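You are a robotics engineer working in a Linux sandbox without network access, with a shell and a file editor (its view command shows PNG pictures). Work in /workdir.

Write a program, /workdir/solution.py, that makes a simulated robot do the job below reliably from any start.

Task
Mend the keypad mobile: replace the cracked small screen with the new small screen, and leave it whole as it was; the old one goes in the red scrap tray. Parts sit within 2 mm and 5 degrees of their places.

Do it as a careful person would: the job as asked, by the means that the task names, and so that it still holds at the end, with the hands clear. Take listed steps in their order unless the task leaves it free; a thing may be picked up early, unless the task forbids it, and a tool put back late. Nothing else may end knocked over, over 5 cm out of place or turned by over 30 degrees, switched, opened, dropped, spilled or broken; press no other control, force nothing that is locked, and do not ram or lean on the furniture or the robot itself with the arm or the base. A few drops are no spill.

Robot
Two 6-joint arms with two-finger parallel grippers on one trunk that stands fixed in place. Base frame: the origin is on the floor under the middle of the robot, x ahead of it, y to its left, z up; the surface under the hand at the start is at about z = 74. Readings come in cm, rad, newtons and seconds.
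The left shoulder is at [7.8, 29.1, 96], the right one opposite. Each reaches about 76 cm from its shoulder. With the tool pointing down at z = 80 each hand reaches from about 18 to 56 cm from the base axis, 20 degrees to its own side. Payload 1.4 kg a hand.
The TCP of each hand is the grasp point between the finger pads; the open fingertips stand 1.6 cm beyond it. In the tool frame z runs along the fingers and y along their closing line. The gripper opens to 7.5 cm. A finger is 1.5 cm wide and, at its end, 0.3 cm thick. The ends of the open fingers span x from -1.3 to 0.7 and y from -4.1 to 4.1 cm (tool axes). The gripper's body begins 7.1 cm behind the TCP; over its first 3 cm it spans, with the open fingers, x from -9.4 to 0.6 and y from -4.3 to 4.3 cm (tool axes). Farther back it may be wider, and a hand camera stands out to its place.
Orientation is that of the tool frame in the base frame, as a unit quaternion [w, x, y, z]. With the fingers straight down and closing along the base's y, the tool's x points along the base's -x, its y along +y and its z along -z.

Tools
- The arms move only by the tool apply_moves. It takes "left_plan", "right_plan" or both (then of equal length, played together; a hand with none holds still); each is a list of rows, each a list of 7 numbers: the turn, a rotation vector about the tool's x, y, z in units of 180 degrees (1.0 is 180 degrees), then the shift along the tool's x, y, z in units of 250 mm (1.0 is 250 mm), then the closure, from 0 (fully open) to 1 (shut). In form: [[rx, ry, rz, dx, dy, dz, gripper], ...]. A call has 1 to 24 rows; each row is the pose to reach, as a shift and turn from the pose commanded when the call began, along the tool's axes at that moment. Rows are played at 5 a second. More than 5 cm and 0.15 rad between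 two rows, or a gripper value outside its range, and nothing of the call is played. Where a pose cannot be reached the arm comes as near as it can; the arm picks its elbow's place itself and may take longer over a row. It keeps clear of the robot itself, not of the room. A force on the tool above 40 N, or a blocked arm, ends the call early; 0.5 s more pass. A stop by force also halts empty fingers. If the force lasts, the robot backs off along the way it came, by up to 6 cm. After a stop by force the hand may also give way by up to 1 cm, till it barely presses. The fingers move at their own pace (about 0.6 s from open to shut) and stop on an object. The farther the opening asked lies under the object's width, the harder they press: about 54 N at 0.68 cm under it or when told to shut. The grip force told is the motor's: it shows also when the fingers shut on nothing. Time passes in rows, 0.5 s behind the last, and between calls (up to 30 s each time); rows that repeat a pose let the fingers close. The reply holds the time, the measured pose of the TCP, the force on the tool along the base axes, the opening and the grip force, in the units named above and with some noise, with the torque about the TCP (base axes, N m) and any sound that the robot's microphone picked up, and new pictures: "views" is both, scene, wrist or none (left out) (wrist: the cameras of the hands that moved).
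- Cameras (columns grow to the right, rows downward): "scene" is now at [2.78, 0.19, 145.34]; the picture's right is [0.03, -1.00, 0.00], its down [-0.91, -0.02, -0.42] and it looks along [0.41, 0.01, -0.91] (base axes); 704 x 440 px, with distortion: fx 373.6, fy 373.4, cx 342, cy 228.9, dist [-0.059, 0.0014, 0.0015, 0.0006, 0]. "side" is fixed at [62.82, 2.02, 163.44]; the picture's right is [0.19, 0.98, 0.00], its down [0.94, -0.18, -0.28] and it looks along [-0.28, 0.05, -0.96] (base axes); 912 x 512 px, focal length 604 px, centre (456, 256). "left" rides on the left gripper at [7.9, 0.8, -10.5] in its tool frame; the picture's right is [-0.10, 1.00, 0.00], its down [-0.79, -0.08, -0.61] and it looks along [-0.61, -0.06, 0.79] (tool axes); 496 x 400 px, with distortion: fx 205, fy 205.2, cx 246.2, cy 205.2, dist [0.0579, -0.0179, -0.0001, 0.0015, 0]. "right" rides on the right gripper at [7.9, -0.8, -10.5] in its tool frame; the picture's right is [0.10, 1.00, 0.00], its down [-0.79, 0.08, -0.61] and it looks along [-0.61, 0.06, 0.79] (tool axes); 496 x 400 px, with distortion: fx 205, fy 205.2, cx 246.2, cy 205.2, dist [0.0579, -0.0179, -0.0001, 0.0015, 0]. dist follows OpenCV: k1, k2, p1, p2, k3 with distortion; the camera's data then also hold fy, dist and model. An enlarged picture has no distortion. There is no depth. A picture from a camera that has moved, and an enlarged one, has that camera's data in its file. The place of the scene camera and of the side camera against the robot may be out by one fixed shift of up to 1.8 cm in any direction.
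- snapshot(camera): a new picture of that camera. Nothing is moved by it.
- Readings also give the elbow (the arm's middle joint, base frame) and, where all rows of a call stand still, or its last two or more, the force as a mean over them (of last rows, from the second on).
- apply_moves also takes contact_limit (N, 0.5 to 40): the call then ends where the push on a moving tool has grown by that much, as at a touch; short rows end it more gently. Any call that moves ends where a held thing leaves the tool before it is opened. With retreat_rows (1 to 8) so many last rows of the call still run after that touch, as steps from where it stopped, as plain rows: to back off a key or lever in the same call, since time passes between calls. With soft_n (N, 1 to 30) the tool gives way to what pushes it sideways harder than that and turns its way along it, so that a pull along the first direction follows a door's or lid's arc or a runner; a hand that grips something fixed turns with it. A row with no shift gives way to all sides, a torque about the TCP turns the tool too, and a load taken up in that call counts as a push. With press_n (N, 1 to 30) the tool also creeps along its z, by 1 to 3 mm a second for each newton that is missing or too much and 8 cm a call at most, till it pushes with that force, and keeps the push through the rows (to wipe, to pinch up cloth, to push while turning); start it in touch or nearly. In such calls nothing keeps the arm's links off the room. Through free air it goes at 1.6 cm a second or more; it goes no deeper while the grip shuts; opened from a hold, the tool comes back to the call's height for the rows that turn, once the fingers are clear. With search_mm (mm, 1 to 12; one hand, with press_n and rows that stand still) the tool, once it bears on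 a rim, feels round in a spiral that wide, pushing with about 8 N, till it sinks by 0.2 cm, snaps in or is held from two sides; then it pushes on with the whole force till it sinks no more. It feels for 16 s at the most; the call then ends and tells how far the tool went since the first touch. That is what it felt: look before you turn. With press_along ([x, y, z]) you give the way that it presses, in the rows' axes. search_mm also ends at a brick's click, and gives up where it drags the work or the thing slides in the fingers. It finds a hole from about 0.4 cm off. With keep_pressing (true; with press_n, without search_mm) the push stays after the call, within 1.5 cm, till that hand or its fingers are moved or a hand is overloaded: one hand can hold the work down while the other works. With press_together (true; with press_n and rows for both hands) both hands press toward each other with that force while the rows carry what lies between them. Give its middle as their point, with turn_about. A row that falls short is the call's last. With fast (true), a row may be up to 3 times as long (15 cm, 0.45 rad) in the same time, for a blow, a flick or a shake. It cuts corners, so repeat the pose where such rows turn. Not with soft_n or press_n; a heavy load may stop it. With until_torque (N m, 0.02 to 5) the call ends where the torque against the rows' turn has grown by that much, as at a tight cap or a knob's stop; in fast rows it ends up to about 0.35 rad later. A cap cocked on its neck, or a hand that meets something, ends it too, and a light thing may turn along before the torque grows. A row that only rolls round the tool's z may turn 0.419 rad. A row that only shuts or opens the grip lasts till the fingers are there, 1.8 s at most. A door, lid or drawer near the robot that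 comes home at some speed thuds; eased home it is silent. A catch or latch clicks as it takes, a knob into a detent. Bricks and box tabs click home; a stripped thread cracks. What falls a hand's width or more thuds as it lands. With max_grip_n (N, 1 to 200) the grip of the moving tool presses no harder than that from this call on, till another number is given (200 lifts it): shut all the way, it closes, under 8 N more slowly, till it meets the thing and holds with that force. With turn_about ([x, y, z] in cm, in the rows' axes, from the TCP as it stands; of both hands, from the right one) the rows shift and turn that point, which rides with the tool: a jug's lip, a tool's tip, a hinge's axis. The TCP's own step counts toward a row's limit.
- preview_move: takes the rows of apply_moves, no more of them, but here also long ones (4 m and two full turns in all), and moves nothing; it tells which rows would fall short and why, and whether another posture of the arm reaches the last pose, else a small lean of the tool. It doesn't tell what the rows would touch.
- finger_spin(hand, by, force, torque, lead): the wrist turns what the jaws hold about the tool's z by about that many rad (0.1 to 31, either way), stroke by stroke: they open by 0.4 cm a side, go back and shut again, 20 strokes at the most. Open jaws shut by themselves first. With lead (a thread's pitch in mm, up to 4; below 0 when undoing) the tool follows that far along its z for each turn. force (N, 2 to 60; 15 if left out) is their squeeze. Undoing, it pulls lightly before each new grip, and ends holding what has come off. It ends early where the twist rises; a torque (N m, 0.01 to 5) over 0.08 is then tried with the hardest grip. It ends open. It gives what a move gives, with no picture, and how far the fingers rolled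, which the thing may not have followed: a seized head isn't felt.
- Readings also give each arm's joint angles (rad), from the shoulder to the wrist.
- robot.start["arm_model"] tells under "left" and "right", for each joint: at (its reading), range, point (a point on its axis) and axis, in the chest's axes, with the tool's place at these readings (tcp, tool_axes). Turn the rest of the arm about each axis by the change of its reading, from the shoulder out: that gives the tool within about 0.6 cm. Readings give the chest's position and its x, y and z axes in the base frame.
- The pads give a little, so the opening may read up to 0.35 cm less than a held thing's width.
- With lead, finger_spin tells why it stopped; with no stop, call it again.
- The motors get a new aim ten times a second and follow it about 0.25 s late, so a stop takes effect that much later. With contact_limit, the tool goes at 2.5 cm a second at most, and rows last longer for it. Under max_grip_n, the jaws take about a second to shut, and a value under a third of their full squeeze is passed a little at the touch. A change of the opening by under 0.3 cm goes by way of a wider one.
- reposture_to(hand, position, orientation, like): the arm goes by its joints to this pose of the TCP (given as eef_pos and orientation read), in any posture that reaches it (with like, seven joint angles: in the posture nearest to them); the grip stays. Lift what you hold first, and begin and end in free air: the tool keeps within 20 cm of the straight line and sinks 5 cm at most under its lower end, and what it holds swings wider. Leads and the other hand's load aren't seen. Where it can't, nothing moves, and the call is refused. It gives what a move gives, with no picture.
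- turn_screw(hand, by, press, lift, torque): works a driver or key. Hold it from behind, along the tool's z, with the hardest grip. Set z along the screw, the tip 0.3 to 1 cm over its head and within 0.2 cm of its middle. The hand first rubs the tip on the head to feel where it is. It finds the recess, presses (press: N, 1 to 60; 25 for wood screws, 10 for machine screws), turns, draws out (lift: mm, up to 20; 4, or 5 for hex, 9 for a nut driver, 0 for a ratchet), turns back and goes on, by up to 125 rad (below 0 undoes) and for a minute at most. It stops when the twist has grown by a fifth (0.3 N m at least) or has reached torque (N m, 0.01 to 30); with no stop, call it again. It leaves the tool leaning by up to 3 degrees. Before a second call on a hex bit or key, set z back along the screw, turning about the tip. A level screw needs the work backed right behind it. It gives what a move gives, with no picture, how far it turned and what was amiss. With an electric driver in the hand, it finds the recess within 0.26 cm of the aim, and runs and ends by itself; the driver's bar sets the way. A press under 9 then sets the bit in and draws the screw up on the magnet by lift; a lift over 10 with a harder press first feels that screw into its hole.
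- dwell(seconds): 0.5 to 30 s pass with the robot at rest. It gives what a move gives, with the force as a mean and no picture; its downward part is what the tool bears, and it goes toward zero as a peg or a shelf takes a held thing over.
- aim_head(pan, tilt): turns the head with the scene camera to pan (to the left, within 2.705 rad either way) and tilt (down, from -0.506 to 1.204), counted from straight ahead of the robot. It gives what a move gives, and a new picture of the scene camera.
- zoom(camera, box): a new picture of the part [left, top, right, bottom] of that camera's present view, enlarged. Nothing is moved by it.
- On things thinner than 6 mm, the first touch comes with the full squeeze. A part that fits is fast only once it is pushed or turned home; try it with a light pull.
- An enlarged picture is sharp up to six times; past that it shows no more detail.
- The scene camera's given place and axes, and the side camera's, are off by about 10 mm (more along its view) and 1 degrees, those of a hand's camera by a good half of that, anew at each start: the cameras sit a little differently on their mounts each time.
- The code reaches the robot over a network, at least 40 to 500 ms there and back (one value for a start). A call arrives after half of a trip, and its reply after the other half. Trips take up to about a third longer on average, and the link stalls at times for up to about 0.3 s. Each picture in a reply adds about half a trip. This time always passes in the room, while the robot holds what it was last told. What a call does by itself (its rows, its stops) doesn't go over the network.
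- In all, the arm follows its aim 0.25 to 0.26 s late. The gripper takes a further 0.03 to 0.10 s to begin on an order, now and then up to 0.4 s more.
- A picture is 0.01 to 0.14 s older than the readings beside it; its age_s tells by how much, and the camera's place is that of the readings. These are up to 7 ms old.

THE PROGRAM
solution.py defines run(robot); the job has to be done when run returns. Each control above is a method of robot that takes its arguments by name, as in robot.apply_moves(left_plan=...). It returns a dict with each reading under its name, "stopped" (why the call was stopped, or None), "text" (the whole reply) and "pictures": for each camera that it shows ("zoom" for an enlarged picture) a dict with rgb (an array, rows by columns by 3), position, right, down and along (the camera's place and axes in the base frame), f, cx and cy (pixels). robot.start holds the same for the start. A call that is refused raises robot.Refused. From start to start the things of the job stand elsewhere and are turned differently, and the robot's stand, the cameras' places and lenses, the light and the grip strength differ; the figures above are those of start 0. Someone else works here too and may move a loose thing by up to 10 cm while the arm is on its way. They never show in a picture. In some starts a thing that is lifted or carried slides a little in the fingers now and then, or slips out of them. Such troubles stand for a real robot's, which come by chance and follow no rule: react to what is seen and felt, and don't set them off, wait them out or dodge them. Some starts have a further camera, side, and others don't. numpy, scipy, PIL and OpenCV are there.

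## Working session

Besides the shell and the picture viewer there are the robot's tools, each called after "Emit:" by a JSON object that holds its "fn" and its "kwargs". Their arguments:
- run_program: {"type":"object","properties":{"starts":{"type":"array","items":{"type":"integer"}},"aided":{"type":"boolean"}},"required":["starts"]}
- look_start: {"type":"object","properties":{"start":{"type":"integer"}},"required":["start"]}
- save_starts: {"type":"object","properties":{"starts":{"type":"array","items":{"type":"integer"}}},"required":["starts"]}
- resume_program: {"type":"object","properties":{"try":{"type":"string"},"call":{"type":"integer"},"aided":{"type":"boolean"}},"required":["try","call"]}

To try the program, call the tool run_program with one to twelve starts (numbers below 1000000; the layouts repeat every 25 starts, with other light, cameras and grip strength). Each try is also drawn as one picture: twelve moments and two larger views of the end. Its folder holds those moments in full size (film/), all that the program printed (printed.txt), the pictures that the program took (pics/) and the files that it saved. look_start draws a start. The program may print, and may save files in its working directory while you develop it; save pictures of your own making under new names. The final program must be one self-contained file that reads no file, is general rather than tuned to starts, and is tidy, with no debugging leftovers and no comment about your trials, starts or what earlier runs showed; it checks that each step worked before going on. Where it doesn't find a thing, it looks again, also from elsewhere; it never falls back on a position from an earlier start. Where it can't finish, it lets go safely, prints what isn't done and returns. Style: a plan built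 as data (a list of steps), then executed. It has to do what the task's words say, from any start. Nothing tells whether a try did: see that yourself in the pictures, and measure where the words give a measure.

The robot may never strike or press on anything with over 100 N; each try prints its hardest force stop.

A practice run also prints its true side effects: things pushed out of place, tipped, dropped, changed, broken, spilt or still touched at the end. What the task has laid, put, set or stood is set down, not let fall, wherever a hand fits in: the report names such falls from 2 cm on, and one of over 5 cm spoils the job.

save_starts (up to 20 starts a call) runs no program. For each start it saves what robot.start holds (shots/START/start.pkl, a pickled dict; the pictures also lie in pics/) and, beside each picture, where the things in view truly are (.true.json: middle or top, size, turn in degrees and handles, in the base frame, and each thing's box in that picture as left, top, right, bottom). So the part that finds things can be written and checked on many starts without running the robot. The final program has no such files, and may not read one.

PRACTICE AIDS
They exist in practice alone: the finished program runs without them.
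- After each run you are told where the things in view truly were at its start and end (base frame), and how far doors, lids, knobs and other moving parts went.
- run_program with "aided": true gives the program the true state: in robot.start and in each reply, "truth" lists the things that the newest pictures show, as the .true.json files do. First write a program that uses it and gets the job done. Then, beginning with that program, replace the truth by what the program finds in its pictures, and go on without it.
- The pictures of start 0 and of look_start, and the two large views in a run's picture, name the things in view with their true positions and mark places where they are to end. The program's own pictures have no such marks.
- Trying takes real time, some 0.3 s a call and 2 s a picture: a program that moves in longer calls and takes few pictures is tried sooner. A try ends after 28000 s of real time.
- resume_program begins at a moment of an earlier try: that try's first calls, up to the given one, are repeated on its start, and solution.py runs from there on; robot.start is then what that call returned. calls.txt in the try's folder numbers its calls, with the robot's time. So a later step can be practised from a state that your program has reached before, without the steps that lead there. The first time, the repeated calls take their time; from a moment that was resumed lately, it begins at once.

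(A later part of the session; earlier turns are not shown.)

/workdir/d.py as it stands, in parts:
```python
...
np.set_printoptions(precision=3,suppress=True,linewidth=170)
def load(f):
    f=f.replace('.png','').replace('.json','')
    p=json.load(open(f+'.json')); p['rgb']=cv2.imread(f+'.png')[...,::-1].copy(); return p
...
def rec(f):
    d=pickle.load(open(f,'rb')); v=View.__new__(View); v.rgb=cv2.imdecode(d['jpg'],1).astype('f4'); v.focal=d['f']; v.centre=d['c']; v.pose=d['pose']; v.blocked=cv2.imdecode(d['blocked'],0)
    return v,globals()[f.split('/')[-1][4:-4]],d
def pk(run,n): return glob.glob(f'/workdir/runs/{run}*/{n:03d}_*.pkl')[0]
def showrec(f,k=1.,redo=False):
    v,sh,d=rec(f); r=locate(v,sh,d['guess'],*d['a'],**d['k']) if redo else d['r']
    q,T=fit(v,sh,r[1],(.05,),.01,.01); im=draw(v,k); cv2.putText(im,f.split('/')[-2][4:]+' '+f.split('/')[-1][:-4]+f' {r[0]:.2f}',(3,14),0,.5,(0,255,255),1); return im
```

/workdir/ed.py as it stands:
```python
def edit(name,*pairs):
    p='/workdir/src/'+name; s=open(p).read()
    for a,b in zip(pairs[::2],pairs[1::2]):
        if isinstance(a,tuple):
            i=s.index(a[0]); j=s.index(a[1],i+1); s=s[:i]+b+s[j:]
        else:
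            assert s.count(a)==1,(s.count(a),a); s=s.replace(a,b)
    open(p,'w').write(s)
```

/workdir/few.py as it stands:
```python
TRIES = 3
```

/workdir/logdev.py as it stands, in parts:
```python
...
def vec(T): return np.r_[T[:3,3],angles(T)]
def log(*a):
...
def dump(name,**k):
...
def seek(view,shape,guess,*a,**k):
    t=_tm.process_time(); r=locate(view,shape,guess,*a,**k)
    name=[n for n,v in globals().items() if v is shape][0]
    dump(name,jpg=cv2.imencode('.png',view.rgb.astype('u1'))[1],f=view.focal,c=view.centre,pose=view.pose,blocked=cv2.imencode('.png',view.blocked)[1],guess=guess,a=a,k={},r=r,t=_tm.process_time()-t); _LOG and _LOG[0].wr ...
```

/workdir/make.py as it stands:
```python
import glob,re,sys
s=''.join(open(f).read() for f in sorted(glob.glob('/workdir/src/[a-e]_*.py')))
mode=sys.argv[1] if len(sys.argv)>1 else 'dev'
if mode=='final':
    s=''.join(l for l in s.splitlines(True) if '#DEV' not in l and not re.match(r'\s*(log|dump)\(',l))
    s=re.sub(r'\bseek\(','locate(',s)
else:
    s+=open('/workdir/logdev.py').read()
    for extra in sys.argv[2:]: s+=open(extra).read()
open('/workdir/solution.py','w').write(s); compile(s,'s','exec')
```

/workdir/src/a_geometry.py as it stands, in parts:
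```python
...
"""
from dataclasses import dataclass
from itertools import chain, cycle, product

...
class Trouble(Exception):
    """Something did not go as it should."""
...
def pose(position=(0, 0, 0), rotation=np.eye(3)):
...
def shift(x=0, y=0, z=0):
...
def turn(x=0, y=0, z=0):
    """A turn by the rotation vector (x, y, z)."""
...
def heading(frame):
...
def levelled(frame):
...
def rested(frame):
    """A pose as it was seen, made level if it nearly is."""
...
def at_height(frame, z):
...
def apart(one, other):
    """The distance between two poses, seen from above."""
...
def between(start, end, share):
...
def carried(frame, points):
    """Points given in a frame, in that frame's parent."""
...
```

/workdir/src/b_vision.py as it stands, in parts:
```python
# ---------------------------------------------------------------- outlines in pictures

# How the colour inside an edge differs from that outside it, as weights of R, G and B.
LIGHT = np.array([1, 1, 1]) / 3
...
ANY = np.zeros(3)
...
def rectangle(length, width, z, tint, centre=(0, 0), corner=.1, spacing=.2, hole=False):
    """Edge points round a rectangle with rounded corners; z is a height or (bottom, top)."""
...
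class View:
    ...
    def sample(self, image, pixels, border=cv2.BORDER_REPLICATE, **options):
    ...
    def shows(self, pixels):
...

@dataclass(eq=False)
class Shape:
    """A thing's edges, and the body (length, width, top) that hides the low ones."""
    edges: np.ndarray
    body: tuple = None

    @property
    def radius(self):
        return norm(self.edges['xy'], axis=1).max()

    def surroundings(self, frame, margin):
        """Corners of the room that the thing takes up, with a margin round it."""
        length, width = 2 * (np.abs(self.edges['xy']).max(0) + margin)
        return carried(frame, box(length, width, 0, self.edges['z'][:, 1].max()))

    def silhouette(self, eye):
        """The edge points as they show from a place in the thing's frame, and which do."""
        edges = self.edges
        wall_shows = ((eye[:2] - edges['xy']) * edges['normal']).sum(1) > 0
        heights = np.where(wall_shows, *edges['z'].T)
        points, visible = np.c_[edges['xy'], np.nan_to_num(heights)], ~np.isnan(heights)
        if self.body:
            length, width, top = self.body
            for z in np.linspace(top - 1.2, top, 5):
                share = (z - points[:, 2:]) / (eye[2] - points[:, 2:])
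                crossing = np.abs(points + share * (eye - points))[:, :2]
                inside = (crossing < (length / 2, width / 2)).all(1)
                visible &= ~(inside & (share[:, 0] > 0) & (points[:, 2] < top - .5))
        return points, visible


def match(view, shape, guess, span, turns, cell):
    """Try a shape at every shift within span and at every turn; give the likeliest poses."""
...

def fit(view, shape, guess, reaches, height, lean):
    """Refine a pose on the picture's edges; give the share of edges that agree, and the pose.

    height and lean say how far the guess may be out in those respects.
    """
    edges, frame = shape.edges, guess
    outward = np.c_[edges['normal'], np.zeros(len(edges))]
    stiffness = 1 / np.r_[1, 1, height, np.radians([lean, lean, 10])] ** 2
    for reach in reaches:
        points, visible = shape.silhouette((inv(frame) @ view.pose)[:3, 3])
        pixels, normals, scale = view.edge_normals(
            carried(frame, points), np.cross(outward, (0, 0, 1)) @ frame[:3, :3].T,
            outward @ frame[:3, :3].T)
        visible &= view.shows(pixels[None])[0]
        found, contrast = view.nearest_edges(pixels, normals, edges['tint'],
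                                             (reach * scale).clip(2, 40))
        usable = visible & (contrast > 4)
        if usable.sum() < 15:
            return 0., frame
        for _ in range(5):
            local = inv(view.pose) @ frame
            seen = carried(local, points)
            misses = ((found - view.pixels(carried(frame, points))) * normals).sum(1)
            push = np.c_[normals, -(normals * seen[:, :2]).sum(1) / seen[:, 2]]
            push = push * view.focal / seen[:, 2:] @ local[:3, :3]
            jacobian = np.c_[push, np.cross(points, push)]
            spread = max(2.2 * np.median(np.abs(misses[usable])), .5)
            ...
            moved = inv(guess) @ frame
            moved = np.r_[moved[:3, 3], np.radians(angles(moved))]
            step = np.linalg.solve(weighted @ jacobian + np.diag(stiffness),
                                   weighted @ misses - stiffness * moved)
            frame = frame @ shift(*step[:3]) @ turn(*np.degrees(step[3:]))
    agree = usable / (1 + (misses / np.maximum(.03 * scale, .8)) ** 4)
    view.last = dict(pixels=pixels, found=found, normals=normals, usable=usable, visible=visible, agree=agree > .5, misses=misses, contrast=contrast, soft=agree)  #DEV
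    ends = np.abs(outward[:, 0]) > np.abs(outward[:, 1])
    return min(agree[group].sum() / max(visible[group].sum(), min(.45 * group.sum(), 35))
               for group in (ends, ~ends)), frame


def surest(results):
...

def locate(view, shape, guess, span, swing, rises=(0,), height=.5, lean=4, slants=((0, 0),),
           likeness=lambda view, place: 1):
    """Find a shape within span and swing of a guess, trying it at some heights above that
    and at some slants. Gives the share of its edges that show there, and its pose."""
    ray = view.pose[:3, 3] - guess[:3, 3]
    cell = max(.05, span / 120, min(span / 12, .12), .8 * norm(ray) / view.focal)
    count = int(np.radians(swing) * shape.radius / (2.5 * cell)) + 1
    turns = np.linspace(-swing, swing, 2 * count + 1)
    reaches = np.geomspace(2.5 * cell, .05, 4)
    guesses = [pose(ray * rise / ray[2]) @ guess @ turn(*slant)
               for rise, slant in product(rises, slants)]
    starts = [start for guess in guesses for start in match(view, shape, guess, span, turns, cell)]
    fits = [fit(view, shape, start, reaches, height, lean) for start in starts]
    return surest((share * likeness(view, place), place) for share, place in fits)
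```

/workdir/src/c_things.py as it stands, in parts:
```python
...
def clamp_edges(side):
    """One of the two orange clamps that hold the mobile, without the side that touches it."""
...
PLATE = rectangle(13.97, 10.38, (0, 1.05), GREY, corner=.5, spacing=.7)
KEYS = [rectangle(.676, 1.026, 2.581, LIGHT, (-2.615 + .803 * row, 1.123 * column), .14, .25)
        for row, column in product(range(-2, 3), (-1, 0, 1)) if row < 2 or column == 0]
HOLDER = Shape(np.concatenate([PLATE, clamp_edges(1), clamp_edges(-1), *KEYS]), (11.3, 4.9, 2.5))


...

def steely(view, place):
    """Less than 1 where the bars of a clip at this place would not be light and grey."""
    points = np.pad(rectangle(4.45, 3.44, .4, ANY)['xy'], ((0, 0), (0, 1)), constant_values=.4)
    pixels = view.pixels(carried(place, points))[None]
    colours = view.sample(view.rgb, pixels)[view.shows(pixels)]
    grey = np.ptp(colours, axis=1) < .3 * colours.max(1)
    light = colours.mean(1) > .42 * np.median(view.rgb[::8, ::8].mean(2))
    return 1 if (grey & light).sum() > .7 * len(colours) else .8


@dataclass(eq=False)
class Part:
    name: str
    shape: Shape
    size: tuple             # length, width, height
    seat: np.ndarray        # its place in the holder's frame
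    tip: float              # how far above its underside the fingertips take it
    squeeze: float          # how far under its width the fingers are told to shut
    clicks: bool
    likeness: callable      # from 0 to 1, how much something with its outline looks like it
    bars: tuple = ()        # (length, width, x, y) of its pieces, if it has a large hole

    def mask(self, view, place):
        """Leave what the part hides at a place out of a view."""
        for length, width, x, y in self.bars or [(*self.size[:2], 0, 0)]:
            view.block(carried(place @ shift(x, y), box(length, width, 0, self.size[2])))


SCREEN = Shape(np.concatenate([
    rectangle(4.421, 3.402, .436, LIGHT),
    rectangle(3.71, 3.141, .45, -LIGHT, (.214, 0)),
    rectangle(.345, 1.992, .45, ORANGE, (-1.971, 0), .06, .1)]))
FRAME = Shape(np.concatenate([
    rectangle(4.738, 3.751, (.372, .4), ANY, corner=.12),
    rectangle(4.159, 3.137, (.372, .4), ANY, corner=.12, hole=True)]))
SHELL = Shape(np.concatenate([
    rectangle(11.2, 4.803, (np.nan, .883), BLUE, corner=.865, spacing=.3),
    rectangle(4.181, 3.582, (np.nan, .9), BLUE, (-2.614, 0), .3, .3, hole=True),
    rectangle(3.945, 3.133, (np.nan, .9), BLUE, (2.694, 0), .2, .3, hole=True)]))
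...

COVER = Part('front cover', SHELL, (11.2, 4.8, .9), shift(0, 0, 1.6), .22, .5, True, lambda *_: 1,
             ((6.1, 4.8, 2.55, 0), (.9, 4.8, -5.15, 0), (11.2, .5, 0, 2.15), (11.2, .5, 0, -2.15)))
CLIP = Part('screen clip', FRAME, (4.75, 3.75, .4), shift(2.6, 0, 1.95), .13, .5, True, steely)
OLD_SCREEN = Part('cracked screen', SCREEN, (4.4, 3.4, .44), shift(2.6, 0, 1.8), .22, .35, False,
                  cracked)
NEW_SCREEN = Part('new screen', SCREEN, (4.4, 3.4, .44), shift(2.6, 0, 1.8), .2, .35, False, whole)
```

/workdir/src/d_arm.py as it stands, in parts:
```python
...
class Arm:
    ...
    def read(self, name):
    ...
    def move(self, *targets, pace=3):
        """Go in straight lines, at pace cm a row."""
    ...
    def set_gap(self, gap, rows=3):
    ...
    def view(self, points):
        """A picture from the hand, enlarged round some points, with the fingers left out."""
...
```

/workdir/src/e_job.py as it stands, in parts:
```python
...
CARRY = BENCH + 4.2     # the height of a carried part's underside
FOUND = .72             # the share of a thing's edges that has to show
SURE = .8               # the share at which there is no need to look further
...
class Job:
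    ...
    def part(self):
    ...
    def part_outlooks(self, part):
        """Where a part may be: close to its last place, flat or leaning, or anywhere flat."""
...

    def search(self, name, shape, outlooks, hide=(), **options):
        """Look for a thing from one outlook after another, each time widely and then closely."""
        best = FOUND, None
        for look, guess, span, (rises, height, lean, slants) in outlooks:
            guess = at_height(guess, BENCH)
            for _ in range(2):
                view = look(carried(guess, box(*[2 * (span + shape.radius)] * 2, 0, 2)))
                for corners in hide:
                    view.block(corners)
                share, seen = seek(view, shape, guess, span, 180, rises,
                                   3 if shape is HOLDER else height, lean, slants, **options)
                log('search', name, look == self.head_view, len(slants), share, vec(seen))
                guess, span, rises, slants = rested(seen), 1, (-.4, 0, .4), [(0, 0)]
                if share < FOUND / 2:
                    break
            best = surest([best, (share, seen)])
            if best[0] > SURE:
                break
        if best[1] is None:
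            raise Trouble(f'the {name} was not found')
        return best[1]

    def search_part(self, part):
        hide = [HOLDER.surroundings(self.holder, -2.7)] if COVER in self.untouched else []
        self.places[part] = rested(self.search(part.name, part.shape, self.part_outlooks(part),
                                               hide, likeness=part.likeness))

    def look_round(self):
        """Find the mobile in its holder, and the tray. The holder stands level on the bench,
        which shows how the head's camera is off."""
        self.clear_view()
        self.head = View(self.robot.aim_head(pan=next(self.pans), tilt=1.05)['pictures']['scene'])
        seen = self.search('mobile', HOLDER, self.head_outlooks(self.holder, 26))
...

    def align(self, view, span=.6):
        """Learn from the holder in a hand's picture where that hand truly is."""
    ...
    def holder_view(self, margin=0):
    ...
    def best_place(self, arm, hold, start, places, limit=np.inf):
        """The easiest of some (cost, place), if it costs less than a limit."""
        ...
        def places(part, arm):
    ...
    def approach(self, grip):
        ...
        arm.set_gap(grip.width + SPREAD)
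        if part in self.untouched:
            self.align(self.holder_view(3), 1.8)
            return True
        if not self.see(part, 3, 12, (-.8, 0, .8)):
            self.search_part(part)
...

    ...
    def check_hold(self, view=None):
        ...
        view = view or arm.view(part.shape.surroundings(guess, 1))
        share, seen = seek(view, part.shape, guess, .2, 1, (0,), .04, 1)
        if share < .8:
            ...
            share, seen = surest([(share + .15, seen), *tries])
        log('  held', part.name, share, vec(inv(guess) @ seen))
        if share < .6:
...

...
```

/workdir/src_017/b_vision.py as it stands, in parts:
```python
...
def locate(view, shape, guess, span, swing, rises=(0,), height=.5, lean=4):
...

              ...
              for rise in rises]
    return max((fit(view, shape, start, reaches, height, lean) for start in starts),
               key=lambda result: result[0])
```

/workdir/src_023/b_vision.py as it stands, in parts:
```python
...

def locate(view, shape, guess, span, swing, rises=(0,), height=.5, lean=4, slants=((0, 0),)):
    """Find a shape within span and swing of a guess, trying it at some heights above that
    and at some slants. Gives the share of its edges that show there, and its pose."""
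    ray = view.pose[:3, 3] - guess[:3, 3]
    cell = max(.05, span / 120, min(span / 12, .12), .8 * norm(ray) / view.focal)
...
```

View /workdir/v/a.png

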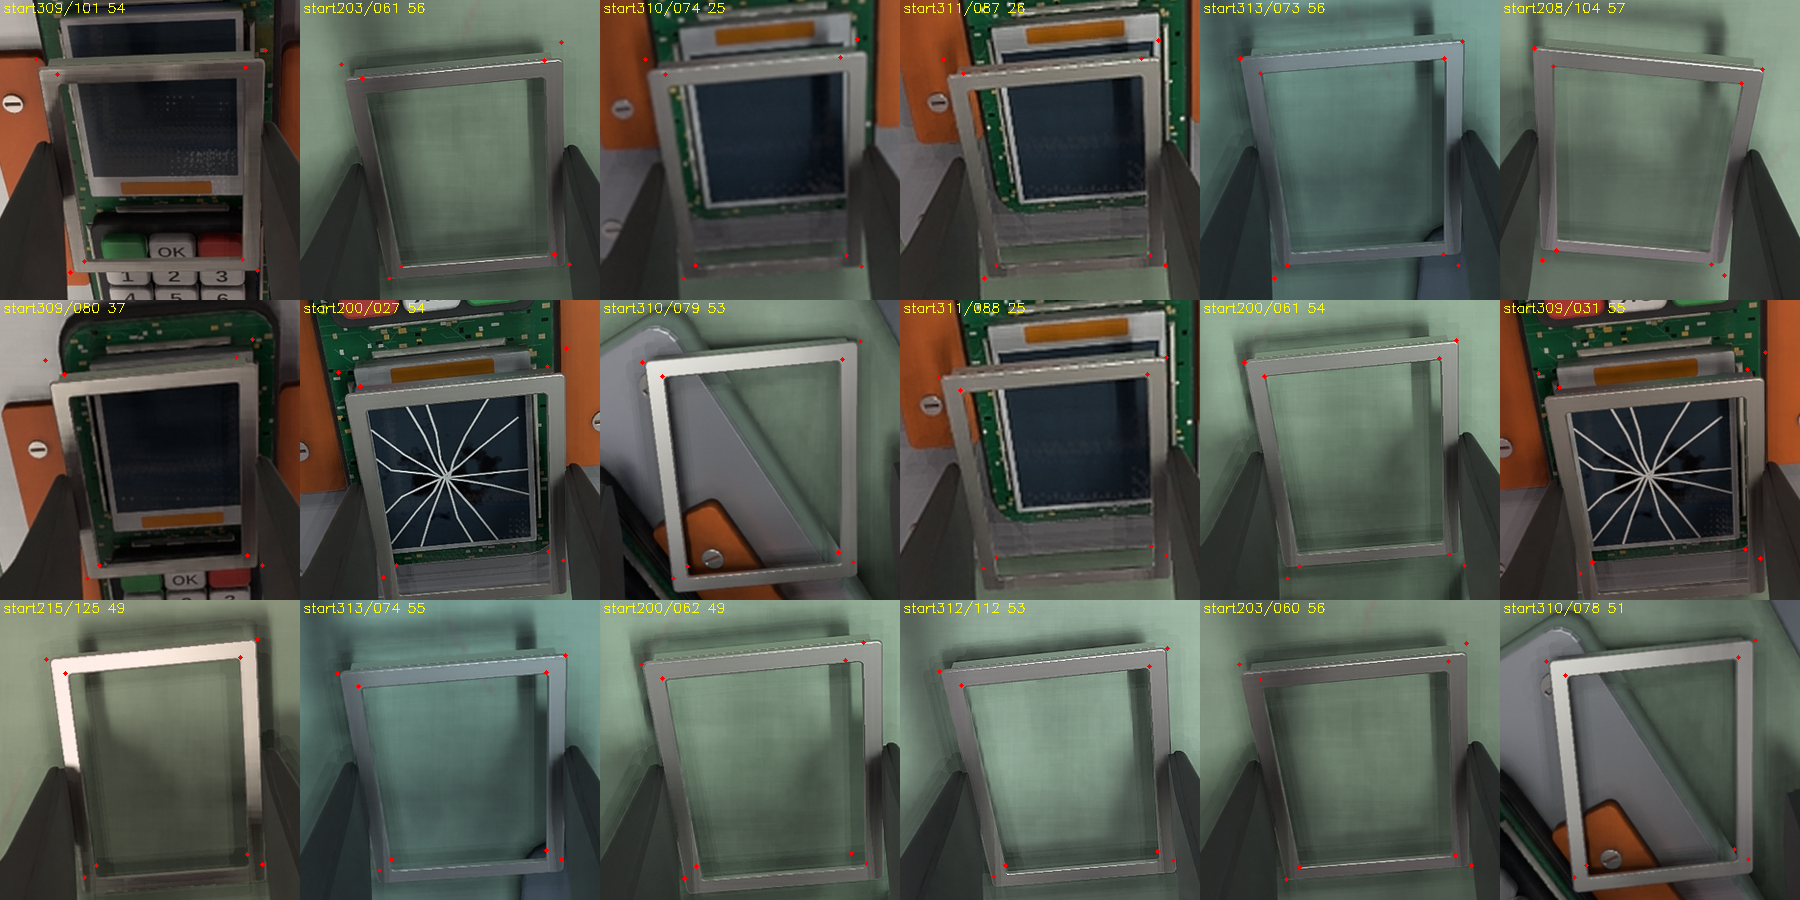

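```bash
cd /workdir && cat > t.py <<'EOF'
exec(open('/workdir/ed.py').read())
edit('a_geometry.py', 'from dataclasses import dataclass\n', 'from collections import namedtuple\nfrom dataclasses import dataclass\n')
edit('b_vision.py',
'''    """A thing's edges, and the body (length, width, top) that hides the low ones."""
    edges: np.ndarray
    body: tuple = None
''', '''    """A thing's edges, a test (0 to 1) of how much what shows within them looks like it,
    and the body (length, width, top) that hides the low ones."""
    edges: np.ndarray
    likeness: callable = lambda view, place: 1
    body: tuple = None
''',
'''def fit(view, shape, guess, reaches, height, lean):
    """Refine a pose on the picture's edges; give the share of edges that agree, and the pose.

    height and lean say how far the guess may be out in those respects.
    """''', '''# The share of a shape's edges that show at a place, and a merit to compare places by.
Sighting = namedtuple('Sighting', 'share place merit')


def fit(view, shape, guess, reaches, height, lean):
    """Refine a pose on the picture's edges; height and lean say how far it may be out in those."""''',
"            return 0., frame", "            return Sighting(0, frame, 0)",
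("    return min(agree[group]", "def locate"), '''    share = min(agree[group].sum() / max(visible[group].sum(), min(.45 * group.sum(), 35))
                for group in (ends, ~ends))
    clarity = (agree * contrast / (contrast + 15)).sum() / max(visible.sum(), .45 * len(edges))
    likeness = shape.likeness(view, frame)
    return Sighting(share * min(likeness + .3, 1), frame, clarity * (likeness + .05))


''',
('def locate(view', '    ray = view.pose'), '''def locate(view, shape, guess, span, swing, rises=(0,), height=.5, lean=4, slants=((0, 0),)):
    """Find a shape within span and swing of a guess, trying it at some heights above that
    and at some slants."""
''',
'''    fits = [fit(view, shape, start, reaches, height, lean) for start in starts]
    return surest((share * likeness(view, place), place) for share, place in fits)
''', '''    return max((fit(view, shape, start, reaches, height, lean) for start in starts),
               key=lambda sighting: sighting.merit)
''')
edit('c_things.py',
"HOLDER = Shape(np.concatenate([PLATE, clamp_edges(1), clamp_edges(-1), *KEYS]), (11.3, 4.9, 2.5))",
"HOLDER = Shape(np.concatenate([PLATE, clamp_edges(1), clamp_edges(-1), *KEYS]),\n               body=(11.3, 4.9, 2.5))",
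('def steely', '@dataclass(eq=False)\nclass Part'), '''def steely(view, place):
    """How much of the bars of a clip at this place is of one light grey."""
    bars = np.concatenate([rectangle(4.45 + more, 3.44 + more, 0, ANY, spacing=.1)['xy']
                           for more in (-.15, 0, .15)])
    pixels = view.pixels(carried(place, np.c_[bars, np.full(len(bars), .4)]))[None]
    colours = view.sample(view.rgb, pixels)[view.shows(pixels)]
    if len(colours) < 30:
        return 0
    hues = colours / (colours.sum(1, keepdims=True) + 1)
    even = 1 / (1 + (norm(hues - np.median(hues, 0), axis=1) / .025) ** 4)
    grey = np.ptp(colours, axis=1) < .4 * colours.max(1)
    light = colours.mean(1) > .4 * np.median(view.rgb[::8, ::8].mean(2))
    return (even * grey * light).mean()


''',
"    likeness: callable      # from 0 to 1, how much something with its outline looks like it\n", "",
'''SCREEN = Shape(np.concatenate([''', '''SCREEN = np.concatenate([''',
"(-1.971, 0), .06, .1)]))", "(-1.971, 0), .06, .1)])\nWHOLE, CRACKED = Shape(SCREEN, whole), Shape(SCREEN, cracked)",
"corner=.12, hole=True)]))", "corner=.12, hole=True)]), steely)",
("COVER = Part(", "\n\n# ------"), '''COVER = Part('front cover', SHELL, (11.2, 4.8, .9), shift(0, 0, 1.6), .22, .5, True,
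             ((6.1, 4.8, 2.55, 0), (.9, 4.8, -5.15, 0), (11.2, .5, 0, 2.15), (11.2, .5, 0, -2.15)))
CLIP = Part('screen clip', FRAME, (4.75, 3.75, .4), shift(2.6, 0, 1.95), .13, .5, True)
OLD_SCREEN = Part('cracked screen', CRACKED, (4.4, 3.4, .44), shift(2.6, 0, 1.8), .22, .35, False)
NEW_SCREEN = Part('new screen', WHOLE, (4.4, 3.4, .44), shift(2.6, 0, 1.8), .2, .35, False)
''') if False else None
EOF
tail -c 200 src/c_things.py | cat -A | tail -4; head -3 src/d_arm.py
```

```text
                  cracked)$
NEW_SCREEN = Part('new screen', SCREEN, (4.4, 3.4, .44), shift(2.6, 0, 1.8), .2, .35, False, whole)$
$
$
# ---------------------------------------------------------------- the arms

OPEN = 7.5
```

```bash
cd /workdir && python3 - <<'EOF'
s=open('t.py').read()
i=s.index('("COVER = Part("'); 
s=s[:i]+'''"True, lambda *_: 1,", "True,", ", True, steely)", ", True)",
"SCREEN, (4.4, 3.4, .44), shift(2.6, 0, 1.8), .22, .35, False,\\n                  cracked)", "CRACKED, (4.4, 3.4, .44), shift(2.6, 0, 1.8), .22, .35, False)",
"SCREEN, (4.4, 3.4, .44), shift(2.6, 0, 1.8), .2, .35, False, whole)", "WHOLE, (4.4, 3.4, .44), shift(2.6, 0, 1.8), .2, .35, False)")
'''
exec(s)
import re
edit('e_job.py',
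"hide=(), **options):", "hide=()):",
"        best = FOUND, None\n", "        best = Sighting(FOUND, None, 0)\n",
('                share, seen = seek(view, shape, guess, span, 180', '    def look_round'), '''                seen = seek(view, shape, guess, span, 180, rises, 3 if shape is HOLDER else height, lean, slants)
                log('search', name, look == self.head_view, len(slants), seen.share, vec(seen.place))
                guess, span, rises, slants = rested(seen.place), 1, (-.4, 0, .4), [(0, 0)]
                if seen.share < FOUND / 2:
                    break
            if seen.share > best.share:
                best = seen
            if best.share > SURE:
                break
        if best.place is None:
            raise Trouble(f'the {name} was not found')
        return best.place

    def search_part(self, part):
        hide = [HOLDER.surroundings(self.holder, -2.7)] if COVER in self.untouched else []
        place = rested(self.search(part.name, part.shape, self.part_outlooks(part), hide))
        if part is CLIP and abs(heading(inv(self.places[part]) @ place)) > 90:
            place = place @ turn(z=180)
        self.places[part] = place

''',
", likeness=part.likeness)", ")",
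('        share, seen = seek(view, part.shape, guess, .2, 1', "        log('  held'"), '''        kept = seek(view, part.shape, guess, .2, 1, (0,), .04, 1)
        slid = seek(view, part.shape, guess, 1.2, 5, (-.3, 0, .3), .5, 6, ((0, 0), (0, 8), (0, -8)))
        share, seen, _ = slid if slid.merit > 1.2 * kept.merit else kept
''',
"log('  held', part.name, share, ", "log('  held', part.name, share, kept.merit, slid.merit, ",
'''        if part in self.untouched:
            self.align(self.holder_view(3), 1.8)
            return True
''', '''        if apart(expected, self.holder) < 6:
            self.align(self.holder_view(4), 2)
        if part in self.untouched:
            return True
''')
s=open('src/e_job.py').read(); s=s.replace('share, seen = seek','share, seen, _ = seek'); open('src/e_job.py','w').write(s)
s=open('d.py').read().replace("globals()[f.split('/')[-1][4:-4]]","globals()[f.split('/')[-1][4:-4].replace('SCREEN','SCREEN0')]").replace("q,T=fit(","q,T,_=fit(").replace("def load(","SCREEN0=Shape(SCREEN)\ndef load("); open('d.py','w').write(s)
s=open('logdev.py').read().replace("k={},r=r,","k={},r=tuple(r),"); open('logdev.py','w').write(s)
EOF
python3 make.py dev few.py; cat > t.py <<'EOF'
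exec(open('/workdir/d.py').read())
import re
from multiprocessing import Pool
def one(job):
    f,name=job
    v,sh,d=rec(f); g=d['guess']; sh={'screen clip':FRAME,'new screen':WHOLE,'cracked screen':CRACKED,'front cover':SHELL}[name]
    kept=locate(v,sh,g,.2,1,(0,),.04,1); slid=locate(v,sh,g,1.2,5,(-.3,0,.3),.5,6,((0,0),(0,8),(0,-8)))
    return f,name,kept.share,slid.share,kept.merit,slid.merit,vec(inv(g)@kept.place),vec(inv(g)@slid.place),sh.likeness(v,kept.place),kept.place,slid.place
jobs=[]
for f in sorted(glob.glob('runs/01[79]*/log.txt')+glob.glob('runs/024*/log.txt')):
    for l in open(f):
        m=re.match(r'#(\d+)(?: #\d+)* +held (\w+ \w+)',l)
        if m: jobs.append((glob.glob(f[:-7]+'%03d_*.pkl'%int(m[1]))[0],m[2]))
t0=time.time(); R=Pool(2).map(one,jobs); print(len(R),time.time()-t0)
pickle.dump(R,open('v/held.pkl','wb'))
for n in ('screen clip','new screen','cracked screen','front cover'):
    a=np.array([[r[2],r[3],r[5]/max(r[4],1e-3),r[8]] for r in R if r[1]==n]); print(n,len(a)); print(np.percentile(a,[0,5,50,90],axis=0).T.round(2).tolist())
np.set_printoptions(precision=2)
for r in R:
    if r[5]>1.12*r[4] or r[2]<.7: print(r[0][5:-4],np.array(r[2:6]),r[6][:2],r[7])
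EOF
OMP_NUM_THREADS=1 python3 t.py
```

```text
253 306.1743264198303
screen clip 85
[[0.44, 0.66, 0.79, 0.86], [0.64, 0.71, 0.79, 0.87], [0.87, 0.95, 1.01, 1.07], [0.72, 0.83, 0.97, 1.0]]
new screen 44
[[0.45, 0.66, 0.86, 1.0], [0.62, 0.7, 0.86, 1.0], [1.0, 1.0, 1.0, 1.01], [1.0, 1.0, 1.0, 1.0]]
cracked screen 42
[[0.14, 0.89, 0.96, 0.99], [0.92, 0.92, 0.98, 0.99], [1.0, 1.0, 1.0, 1.01], [1.0, 1.0, 1.0, 1.0]]
front cover 82
[[0.25, 0.85, 0.97, 0.99], [0.82, 0.86, 0.97, 0.99], [0.99, 1.0, 1.0, 1.01], [1.0, 1.0, 1.0, 1.0]]
017_start114/067_SCREEN [0.66 0.62 0.69 0.7 ] [ 0. -0.] [-0.22  0.06  0.25 -0.13  1.41 -0.19]
017_start114/085_FRAME [0.69 0.69 0.52 0.52] [-0. -0.] [ 0.01 -0.   -0.03 -0.23  0.17 -0.18]
017_start200/063_FRAME [0.61 0.7  0.52 0.55] [-0.03 -0.02] [ 0.1   0.02 -0.22  0.95 -1.25  0.29]
017_start202/062_SCREEN [0.68 0.7  0.69 0.69] [-0.  0.] [-0.03  0.01  0.04  0.3   0.43  0.17]
017_start202/076_FRAME [0.7  0.85 0.43 0.47] [0.03 0.14] [-0.04  0.15  0.12  0.99  0.84  0.21]
017_start202/080_FRAME [0.52 0.67 0.38 0.39] [-0.03 -0.05] [-0.16 -0.04 -0.04 -0.29  5.73 -0.22]
017_start208/018_SHELL [0.25 0.94 0.13 0.5 ] [ 0.18 -0.11] [ 0.16 -0.   -0.02  0.15  8.45  0.03]
017_start219/032_FRAME [0.44 0.65 0.28 0.41] [-0.04 -0.02] [-0.02  0.02 -0.19  2.05 -3.98 -0.23]
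017_start219/043_SCREEN [0.14 0.97 0.21 0.64] [0.15 0.03] [ 0.66  0.04  0.1   0.26 -2.6   0.3 ]
019_start305/090_FRAME [0.69 0.75 0.48 0.52] [ 0.01 -0.  ] [-0.12  0.01 -0.21 -1.26  0.89  1.04]
019_start310/020_SHELL [0.29 0.95 0.23 0.52] [-0.08 -0.1 ] [-0.    0.   -0.47  0.34  1.24 -0.1 ]
024_start309/028_FRAME [0.68 0.8  0.55 0.57] [ 0.07 -0.07] [-0.01 -0.03  0.11  0.78  0.29  0.42]
024_start309/100_FRAME [0.66 0.76 0.44 0.5 ] [-0.24  0.08] [-0.18  0.07  0.15 -2.78  0.08 -1.67]
024_start309/104_FRAME [0.65 0.83 0.43 0.55] [ 0.01 -0.  ] [-0.07 -0.01  0.05 -2.5  -3.12  0.16]
024_start310/032_FRAME [0.7  0.76 0.45 0.48] [0.01 0.01] [ 0.01 -0.02  0.01 -2.17 -0.52 -1.09]
024_start310/057_SCREEN [0.63 0.65 0.7  0.7 ] [-0.02 -0.01] [-0.08  0.01  0.09  0.37  0.75  0.01]
024_start311/056_SCREEN [0.8  1.   0.73 0.84] [0.07 0.11] [ 0.02  0.13  0.12  3.94 -0.09  0.06]
024_start311/060_SCREEN [0.45 0.83 0.66 0.76] [-0.14  0.01] [-0.   -0.04 -0.23 -3.37 -0.42  0.04]
024_start311/085_FRAME [0.49 0.85 0.36 0.64] [-0.03 -0.04] [-0.07 -0.33  0.06  0.72  0.63  0.17]
024_start312/083_FRAME [0.7  0.64 0.59 0.58] [0.01 0.01] [-0.03  0.02  0.07  0.81 -0.38  0.19]
```

```bash
cd /workdir && python3 - <<'EOF'
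exec(open('/workdir/ed.py').read())
edit('e_job.py', "slid if slid.merit > 1.2 * kept.merit else kept", "slid if slid.merit > 1.12 * kept.merit or kept.share < .6 else kept")
EOF
cat > drop.py <<'EOF'
_carry = Job.carry; _done = set(); _rng = []
def carry(self, goal):
    if not _rng: _rng.append(np.random.default_rng(int(abs(self.robot.start['left_eef_pos'][0]) * 1000 + self.robot.start['pictures']['scene']['rgb'].sum()) % 100000))
    key = (self.part.name, getattr(goal, '__name__', ''))
    if key in _done or key[1] == 'places' or _busy: return _carry(self, goal)
    _done.add(key); rng = _rng[0]
    arm, hold = self.arm, inv(self.held)
    here = arm.aim @ self.held
    _, place = self.best_place(arm, hold, here, goal(self.part, arm))
    a, b = at_height(levelled(here), CARRY + .2), at_height(place, CARRY)
    for _ in range(50):
        f = rng.uniform(); p = between(a, b, f)
        if 1 < apart(p, self.holder @ self.part.seat) < 9: break
    arm.move(a @ hold, p @ hold, pace=1.2)
    gap = arm.gap; arm.set_gap(self.grip.width + .6, 2); arm.set_gap(gap, 2)
    log('DROP', key, vec(inv(self.holder) @ p))
    raise Trouble('test drop')
Job.carry = carry
_busy = []; _recover = Job.recover
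def recover(self):
    _busy.append(1)
    try: _recover(self)
    finally: _busy.pop()
Job.recover = recover
TRIES = 4
EOF
python3 make.py dev drop.py
```

```text
(no output)
```

Emit:
{"fn": "run_program", "kwargs": {"starts": [314,315,321,307]}}

```text
start 314: the program ran to its end; ended at 1456 s after 442 calls; force stops 0; side effects: none; picture: runs/025_start314/film.png
truly, at the start (base frame, cm): keypad middle [41.2, -0.5, 76.2], turned -90.0 degrees; new small screen middle [32.0, 13.6, 75.2], turned -90.0 degrees; front cover middle [43.8, -0.5, 76.0], turned -90.0 degrees; cracked small screen middle [46.4, -0.5, 76.0], turned -90.0 degrees; scrap top [43.8, -13.5, 74.4], turned -90.0 degrees; vibration motor middle [33.1, 26.0, 75.2], turned -93.0 degrees; parts mat middle [40.8, 13.7, 74.5], turned -90.0 degrees; earpiece middle [38.1, 26.0, 75.2], turned -87.0 degrees; charging port board middle [43.3, 26.0, 75.2], turned -93.0 degrees; slotted speaker mesh middle [33.7, 34.2, 75.1], turned -90.0 degrees; loudspeaker middle [39.3, 34.2, 75.2], turned -87.0 degrees; fingerprint sensor plate middle [48.5, 26.0, 75.0], turned -92.0 degrees; parts mat middle [43.3, 30.0, 74.5], turned -90.0 degrees; twin camera middle [44.9, 34.2, 75.3], turned -94.0 degrees; red scrap tray middle [43.8, -13.5, 75.1], turned -90.0 degrees; small main board middle [53.9, 26.0, 75.2], turned -88.0 degrees
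truly, at the end (base frame, cm): keypad middle [41.2, -0.5, 76.2], turned -90.0 degrees; new small screen middle [32.0, 13.6, 75.2], turned -90.0 degrees; screen clip middle [32.6, 2.1, 74.2], turned -89.0 degrees; front cover middle [30.0, -6.7, 74.5], turned -83.0 degrees; cracked small screen middle [44.1, -6.5, 75.7], turned -91.0 degrees; scrap top [43.8, -13.5, 74.4], turned -90.0 degrees; slotted speaker mesh middle [33.7, 34.2, 75.1], turned -90.0 degrees; vibration motor middle [33.1, 26.0, 75.2], turned -93.0 degrees; loudspeaker middle [39.3, 34.2, 75.2], turned -87.0 degrees; earpiece middle [38.1, 26.0, 75.2], turned -87.0 degrees; twin camera middle [44.9, 34.2, 75.3], turned -94.0 degrees; charging port board middle [43.3, 26.0, 75.2], turned -93.0 degrees; parts mat middle [43.3, 30.0, 74.5], turned -90.0 degrees; fingerprint sensor plate middle [48.5, 26.0, 75.0], turned -92.0 degrees; compact battery middle [52.3, 34.2, 75.3], turned -92.0 degrees; parts mat middle [40.8, 13.7, 74.5], turned -90.0 degrees
Trouble: test drop
Trouble: the mobile was not found
Trouble: the mobile was not found
Trouble: the mobile was not found
Trouble: test drop
Trouble: test drop
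Trouble: the cracked screen was not found
Trouble: the cracked screen was not found
Trouble: the cracked screen was not found
Not done: put the cracked screen in the scrap tray; put in the new screen; click on the screen clip; click on the front cover

start 315: the program ran to its end; ended at 1888 s after 617 calls; force stops 0; side effects: none; picture: runs/025_start315/film.png
truly, at the start (base frame, cm): keypad middle [43.6, 7.6, 76.2], turned -45.0 degrees; new small screen middle [26.4, 6.6, 75.2], turned -40.0 degrees; front cover middle [45.5, 9.4, 76.0], turned -45.0 degrees; cracked small screen middle [47.3, 11.2, 76.0], turned -45.0 degrees; scrap top [54.7, 0.2, 74.4], turned -45.0 degrees; charging port board middle [26.4, 27.8, 75.2], turned -48.0 degrees; fingerprint sensor plate middle [30.1, 31.5, 75.0], turned -47.0 degrees; earpiece middle [22.7, 24.1, 75.2], turned -42.0 degrees; parts mat middle [32.0, 13.3, 74.5], turned -40.0 degrees; small main board middle [33.9, 35.3, 75.2], turned -43.0 degrees; vibration motor middle [19.2, 20.6, 75.2], turned -48.0 degrees; parts mat middle [23.6, 30.6, 74.5], turned -45.0 degrees; twin camera middle [21.7, 34.7, 75.3], turned -49.0 degrees; loudspeaker middle [17.8, 30.8, 75.2], turned -42.0 degrees; compact battery middle [26.9, 39.9, 75.3], turned -47.0 degrees; red scrap tray middle [54.7, 0.2, 75.1], turned -45.0 degrees
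truly, at the end (base frame, cm): keypad middle [43.7, 7.5, 76.2], turned -45.0 degrees; new small screen middle [47.3, 11.3, 76.0], turned -45.0 degrees; screen clip middle [47.3, 11.2, 76.1], turned -45.0 degrees; front cover middle [45.5, 9.4, 76.0], turned -45.0 degrees; cracked small screen middle [53.3, 1.1, 74.6], turned -44.0 degrees; scrap top [54.6, 0.3, 74.4], turned -45.0 degrees; fingerprint sensor plate middle [30.1, 31.5, 75.0], turned -47.0 degrees; charging port board middle [26.4, 27.8, 75.2], turned -48.0 degrees; twin camera middle [21.7, 34.7, 75.3], turned -49.0 degrees; compact battery middle [26.9, 39.9, 75.3], turned -47.0 degrees; small main board middle [33.9, 35.3, 75.2], turned -43.0 degrees; parts mat middle [23.6, 30.6, 74.5], turned -45.0 degrees; loudspeaker middle [17.8, 30.8, 75.2], turned -42.0 degrees; earpiece middle [22.7, 24.1, 75.2], turned -42.0 degrees; vibration motor middle [19.2, 20.6, 75.2], turned -48.0 degrees; parts mat middle [32.0, 13.3, 74.5], turned -40.0 degrees
Trouble: test drop
Trouble: the mobile was not found
Trouble: the mobile was not found
Trouble: the mobile was not found
Trouble: test drop
Trouble: test drop
Trouble: test drop
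Trouble: stopped in row 24 (left hand): the held thing left the tool; the commanded pose is now the measured one
Trouble: test drop
Trouble: test drop
Trouble: the mobile was not found
Trouble: the mobile was not found
Trouble: the mobile was not found
Trouble: the front cover does not go home

start 321: the program ran to its end; ended at 1555 s after 481 calls; force stops 0; side effects: none; picture: runs/025_start321/film.png
truly, at the start (base frame, cm): keypad middle [46.2, -5.5, 76.2], turned -90.0 degrees; new small screen middle [34.0, 9.3, 75.2], turned -97.0 degrees; front cover middle [48.8, -5.5, 76.0], turned -90.0 degrees; cracked small screen middle [51.4, -5.5, 76.0], turned -90.0 degrees; scrap top [48.8, -18.5, 74.4], turned -90.0 degrees; parts mat middle [42.7, 8.2, 74.5], turned -97.0 degrees; vibration motor middle [38.1, 21.0, 75.2], turned -93.0 degrees; earpiece middle [43.1, 21.0, 75.2], turned -87.0 degrees; red scrap tray middle [48.8, -18.5, 75.1], turned -90.0 degrees; charging port board middle [48.3, 21.0, 75.2], turned -93.0 degrees; slotted speaker mesh middle [38.7, 29.2, 75.1], turned -90.0 degrees; loudspeaker middle [44.3, 29.2, 75.2], turned -87.0 degrees; parts mat middle [48.3, 25.0, 74.5], turned -90.0 degrees; fingerprint sensor plate middle [53.5, 21.0, 75.0], turned -92.0 degrees; twin camera middle [49.9, 29.2, 75.3], turned -94.0 degrees; small main board middle [58.9, 21.0, 75.2], turned -88.0 degrees
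truly, at the end (base frame, cm): keypad middle [46.2, -5.5, 76.2], turned -90.0 degrees; new small screen middle [34.0, 9.3, 75.2], turned -97.0 degrees; screen clip middle [37.8, -5.7, 74.2], turned -91.0 degrees; front cover middle [35.7, -13.3, 74.5], turned -98.0 degrees; cracked small screen middle [50.5, -11.9, 74.8], turned -90.0 degrees; scrap top [48.8, -18.5, 74.4], turned -90.0 degrees; slotted speaker mesh middle [38.7, 29.2, 75.1], turned -90.0 degrees; vibration motor middle [38.1, 21.0, 75.2], turned -93.0 degrees; loudspeaker middle [44.3, 29.2, 75.2], turned -87.0 degrees; earpiece middle [43.1, 21.0, 75.2], turned -87.0 degrees; twin camera middle [49.9, 29.2, 75.3], turned -94.0 degrees; parts mat middle [48.3, 25.0, 74.5], turned -90.0 degrees; charging port board middle [48.3, 21.0, 75.2], turned -93.0 degrees; red scrap tray middle [48.8, -18.5, 75.1], turned -90.0 degrees; fingerprint sensor plate middle [53.5, 21.0, 75.0], turned -92.0 degrees; compact battery middle [57.3, 29.2, 75.3], turned -92.0 degrees
Trouble: test drop
Trouble: test drop
Trouble: test drop
Trouble: the cracked screen does not stay put
Trouble: the cracked screen does not stay put
Trouble: the cracked screen does not stay put
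Not done: put the cracked screen in the scrap tray; put in the new screen; click on the screen clip; click on the front cover

start 307: the program ran to its end; ended at 1324 s after 475 calls; force stops 0; side effects: none; picture: runs/025_start307/film.png
truly, at the start (base frame, cm): keypad middle [46.2, -5.5, 76.2], turned -90.0 degrees; new small screen middle [34.0, 7.3, 75.2], turned -85.0 degrees; front cover middle [48.8, -5.5, 76.0], turned -90.0 degrees; cracked small screen middle [51.4, -5.5, 76.0], turned -90.0 degrees; scrap top [48.8, -18.5, 74.4], turned -90.0 degrees; vibration motor middle [38.1, 21.0, 75.2], turned -93.0 degrees; parts mat middle [42.7, 8.1, 74.5], turned -85.0 degrees; earpiece middle [43.1, 21.0, 75.2], turned -87.0 degrees; red scrap tray middle [48.8, -18.5, 75.1], turned -90.0 degrees; slotted speaker mesh middle [38.7, 29.2, 75.1], turned -90.0 degrees; charging port board middle [48.3, 21.0, 75.2], turned -93.0 degrees; loudspeaker middle [44.3, 29.2, 75.2], turned -87.0 degrees; parts mat middle [48.3, 25.0, 74.5], turned -90.0 degrees; fingerprint sensor plate middle [53.5, 21.0, 75.0], turned -92.0 degrees; twin camera middle [49.9, 29.2, 75.3], turned -94.0 degrees; small main board middle [58.9, 21.0, 75.2], turned -88.0 degrees
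truly, at the end (base frame, cm): keypad middle [46.2, -5.5, 76.2], turned -91.0 degrees; new small screen middle [51.4, -5.5, 76.0], turned -90.0 degrees; screen clip middle [51.4, -5.5, 76.1], turned -90.0 degrees; front cover middle [48.8, -5.5, 76.0], turned -90.0 degrees; cracked small screen middle [47.2, -20.0, 74.6], turned -88.0 degrees; scrap top [48.8, -19.2, 74.4], turned -88.0 degrees; slotted speaker mesh middle [38.7, 29.2, 75.1], turned -90.0 degrees; vibration motor middle [38.1, 21.0, 75.2], turned -93.0 degrees; loudspeaker middle [44.3, 29.2, 75.2], turned -87.0 degrees; earpiece middle [43.1, 21.0, 75.2], turned -87.0 degrees; twin camera middle [49.9, 29.2, 75.3], turned -94.0 degrees; parts mat middle [48.3, 25.0, 74.5], turned -90.0 degrees; charging port board middle [48.3, 21.0, 75.2], turned -93.0 degrees; red scrap tray middle [48.8, -19.2, 75.1], turned -88.0 degrees; fingerprint sensor plate middle [53.5, 21.0, 75.0], turned -92.0 degrees; compact battery middle [57.3, 29.2, 75.3], turned -92.0 degrees
Trouble: test drop
Trouble: test drop
Trouble: test drop
Trouble: test drop
Trouble: test drop
Trouble: test drop
```

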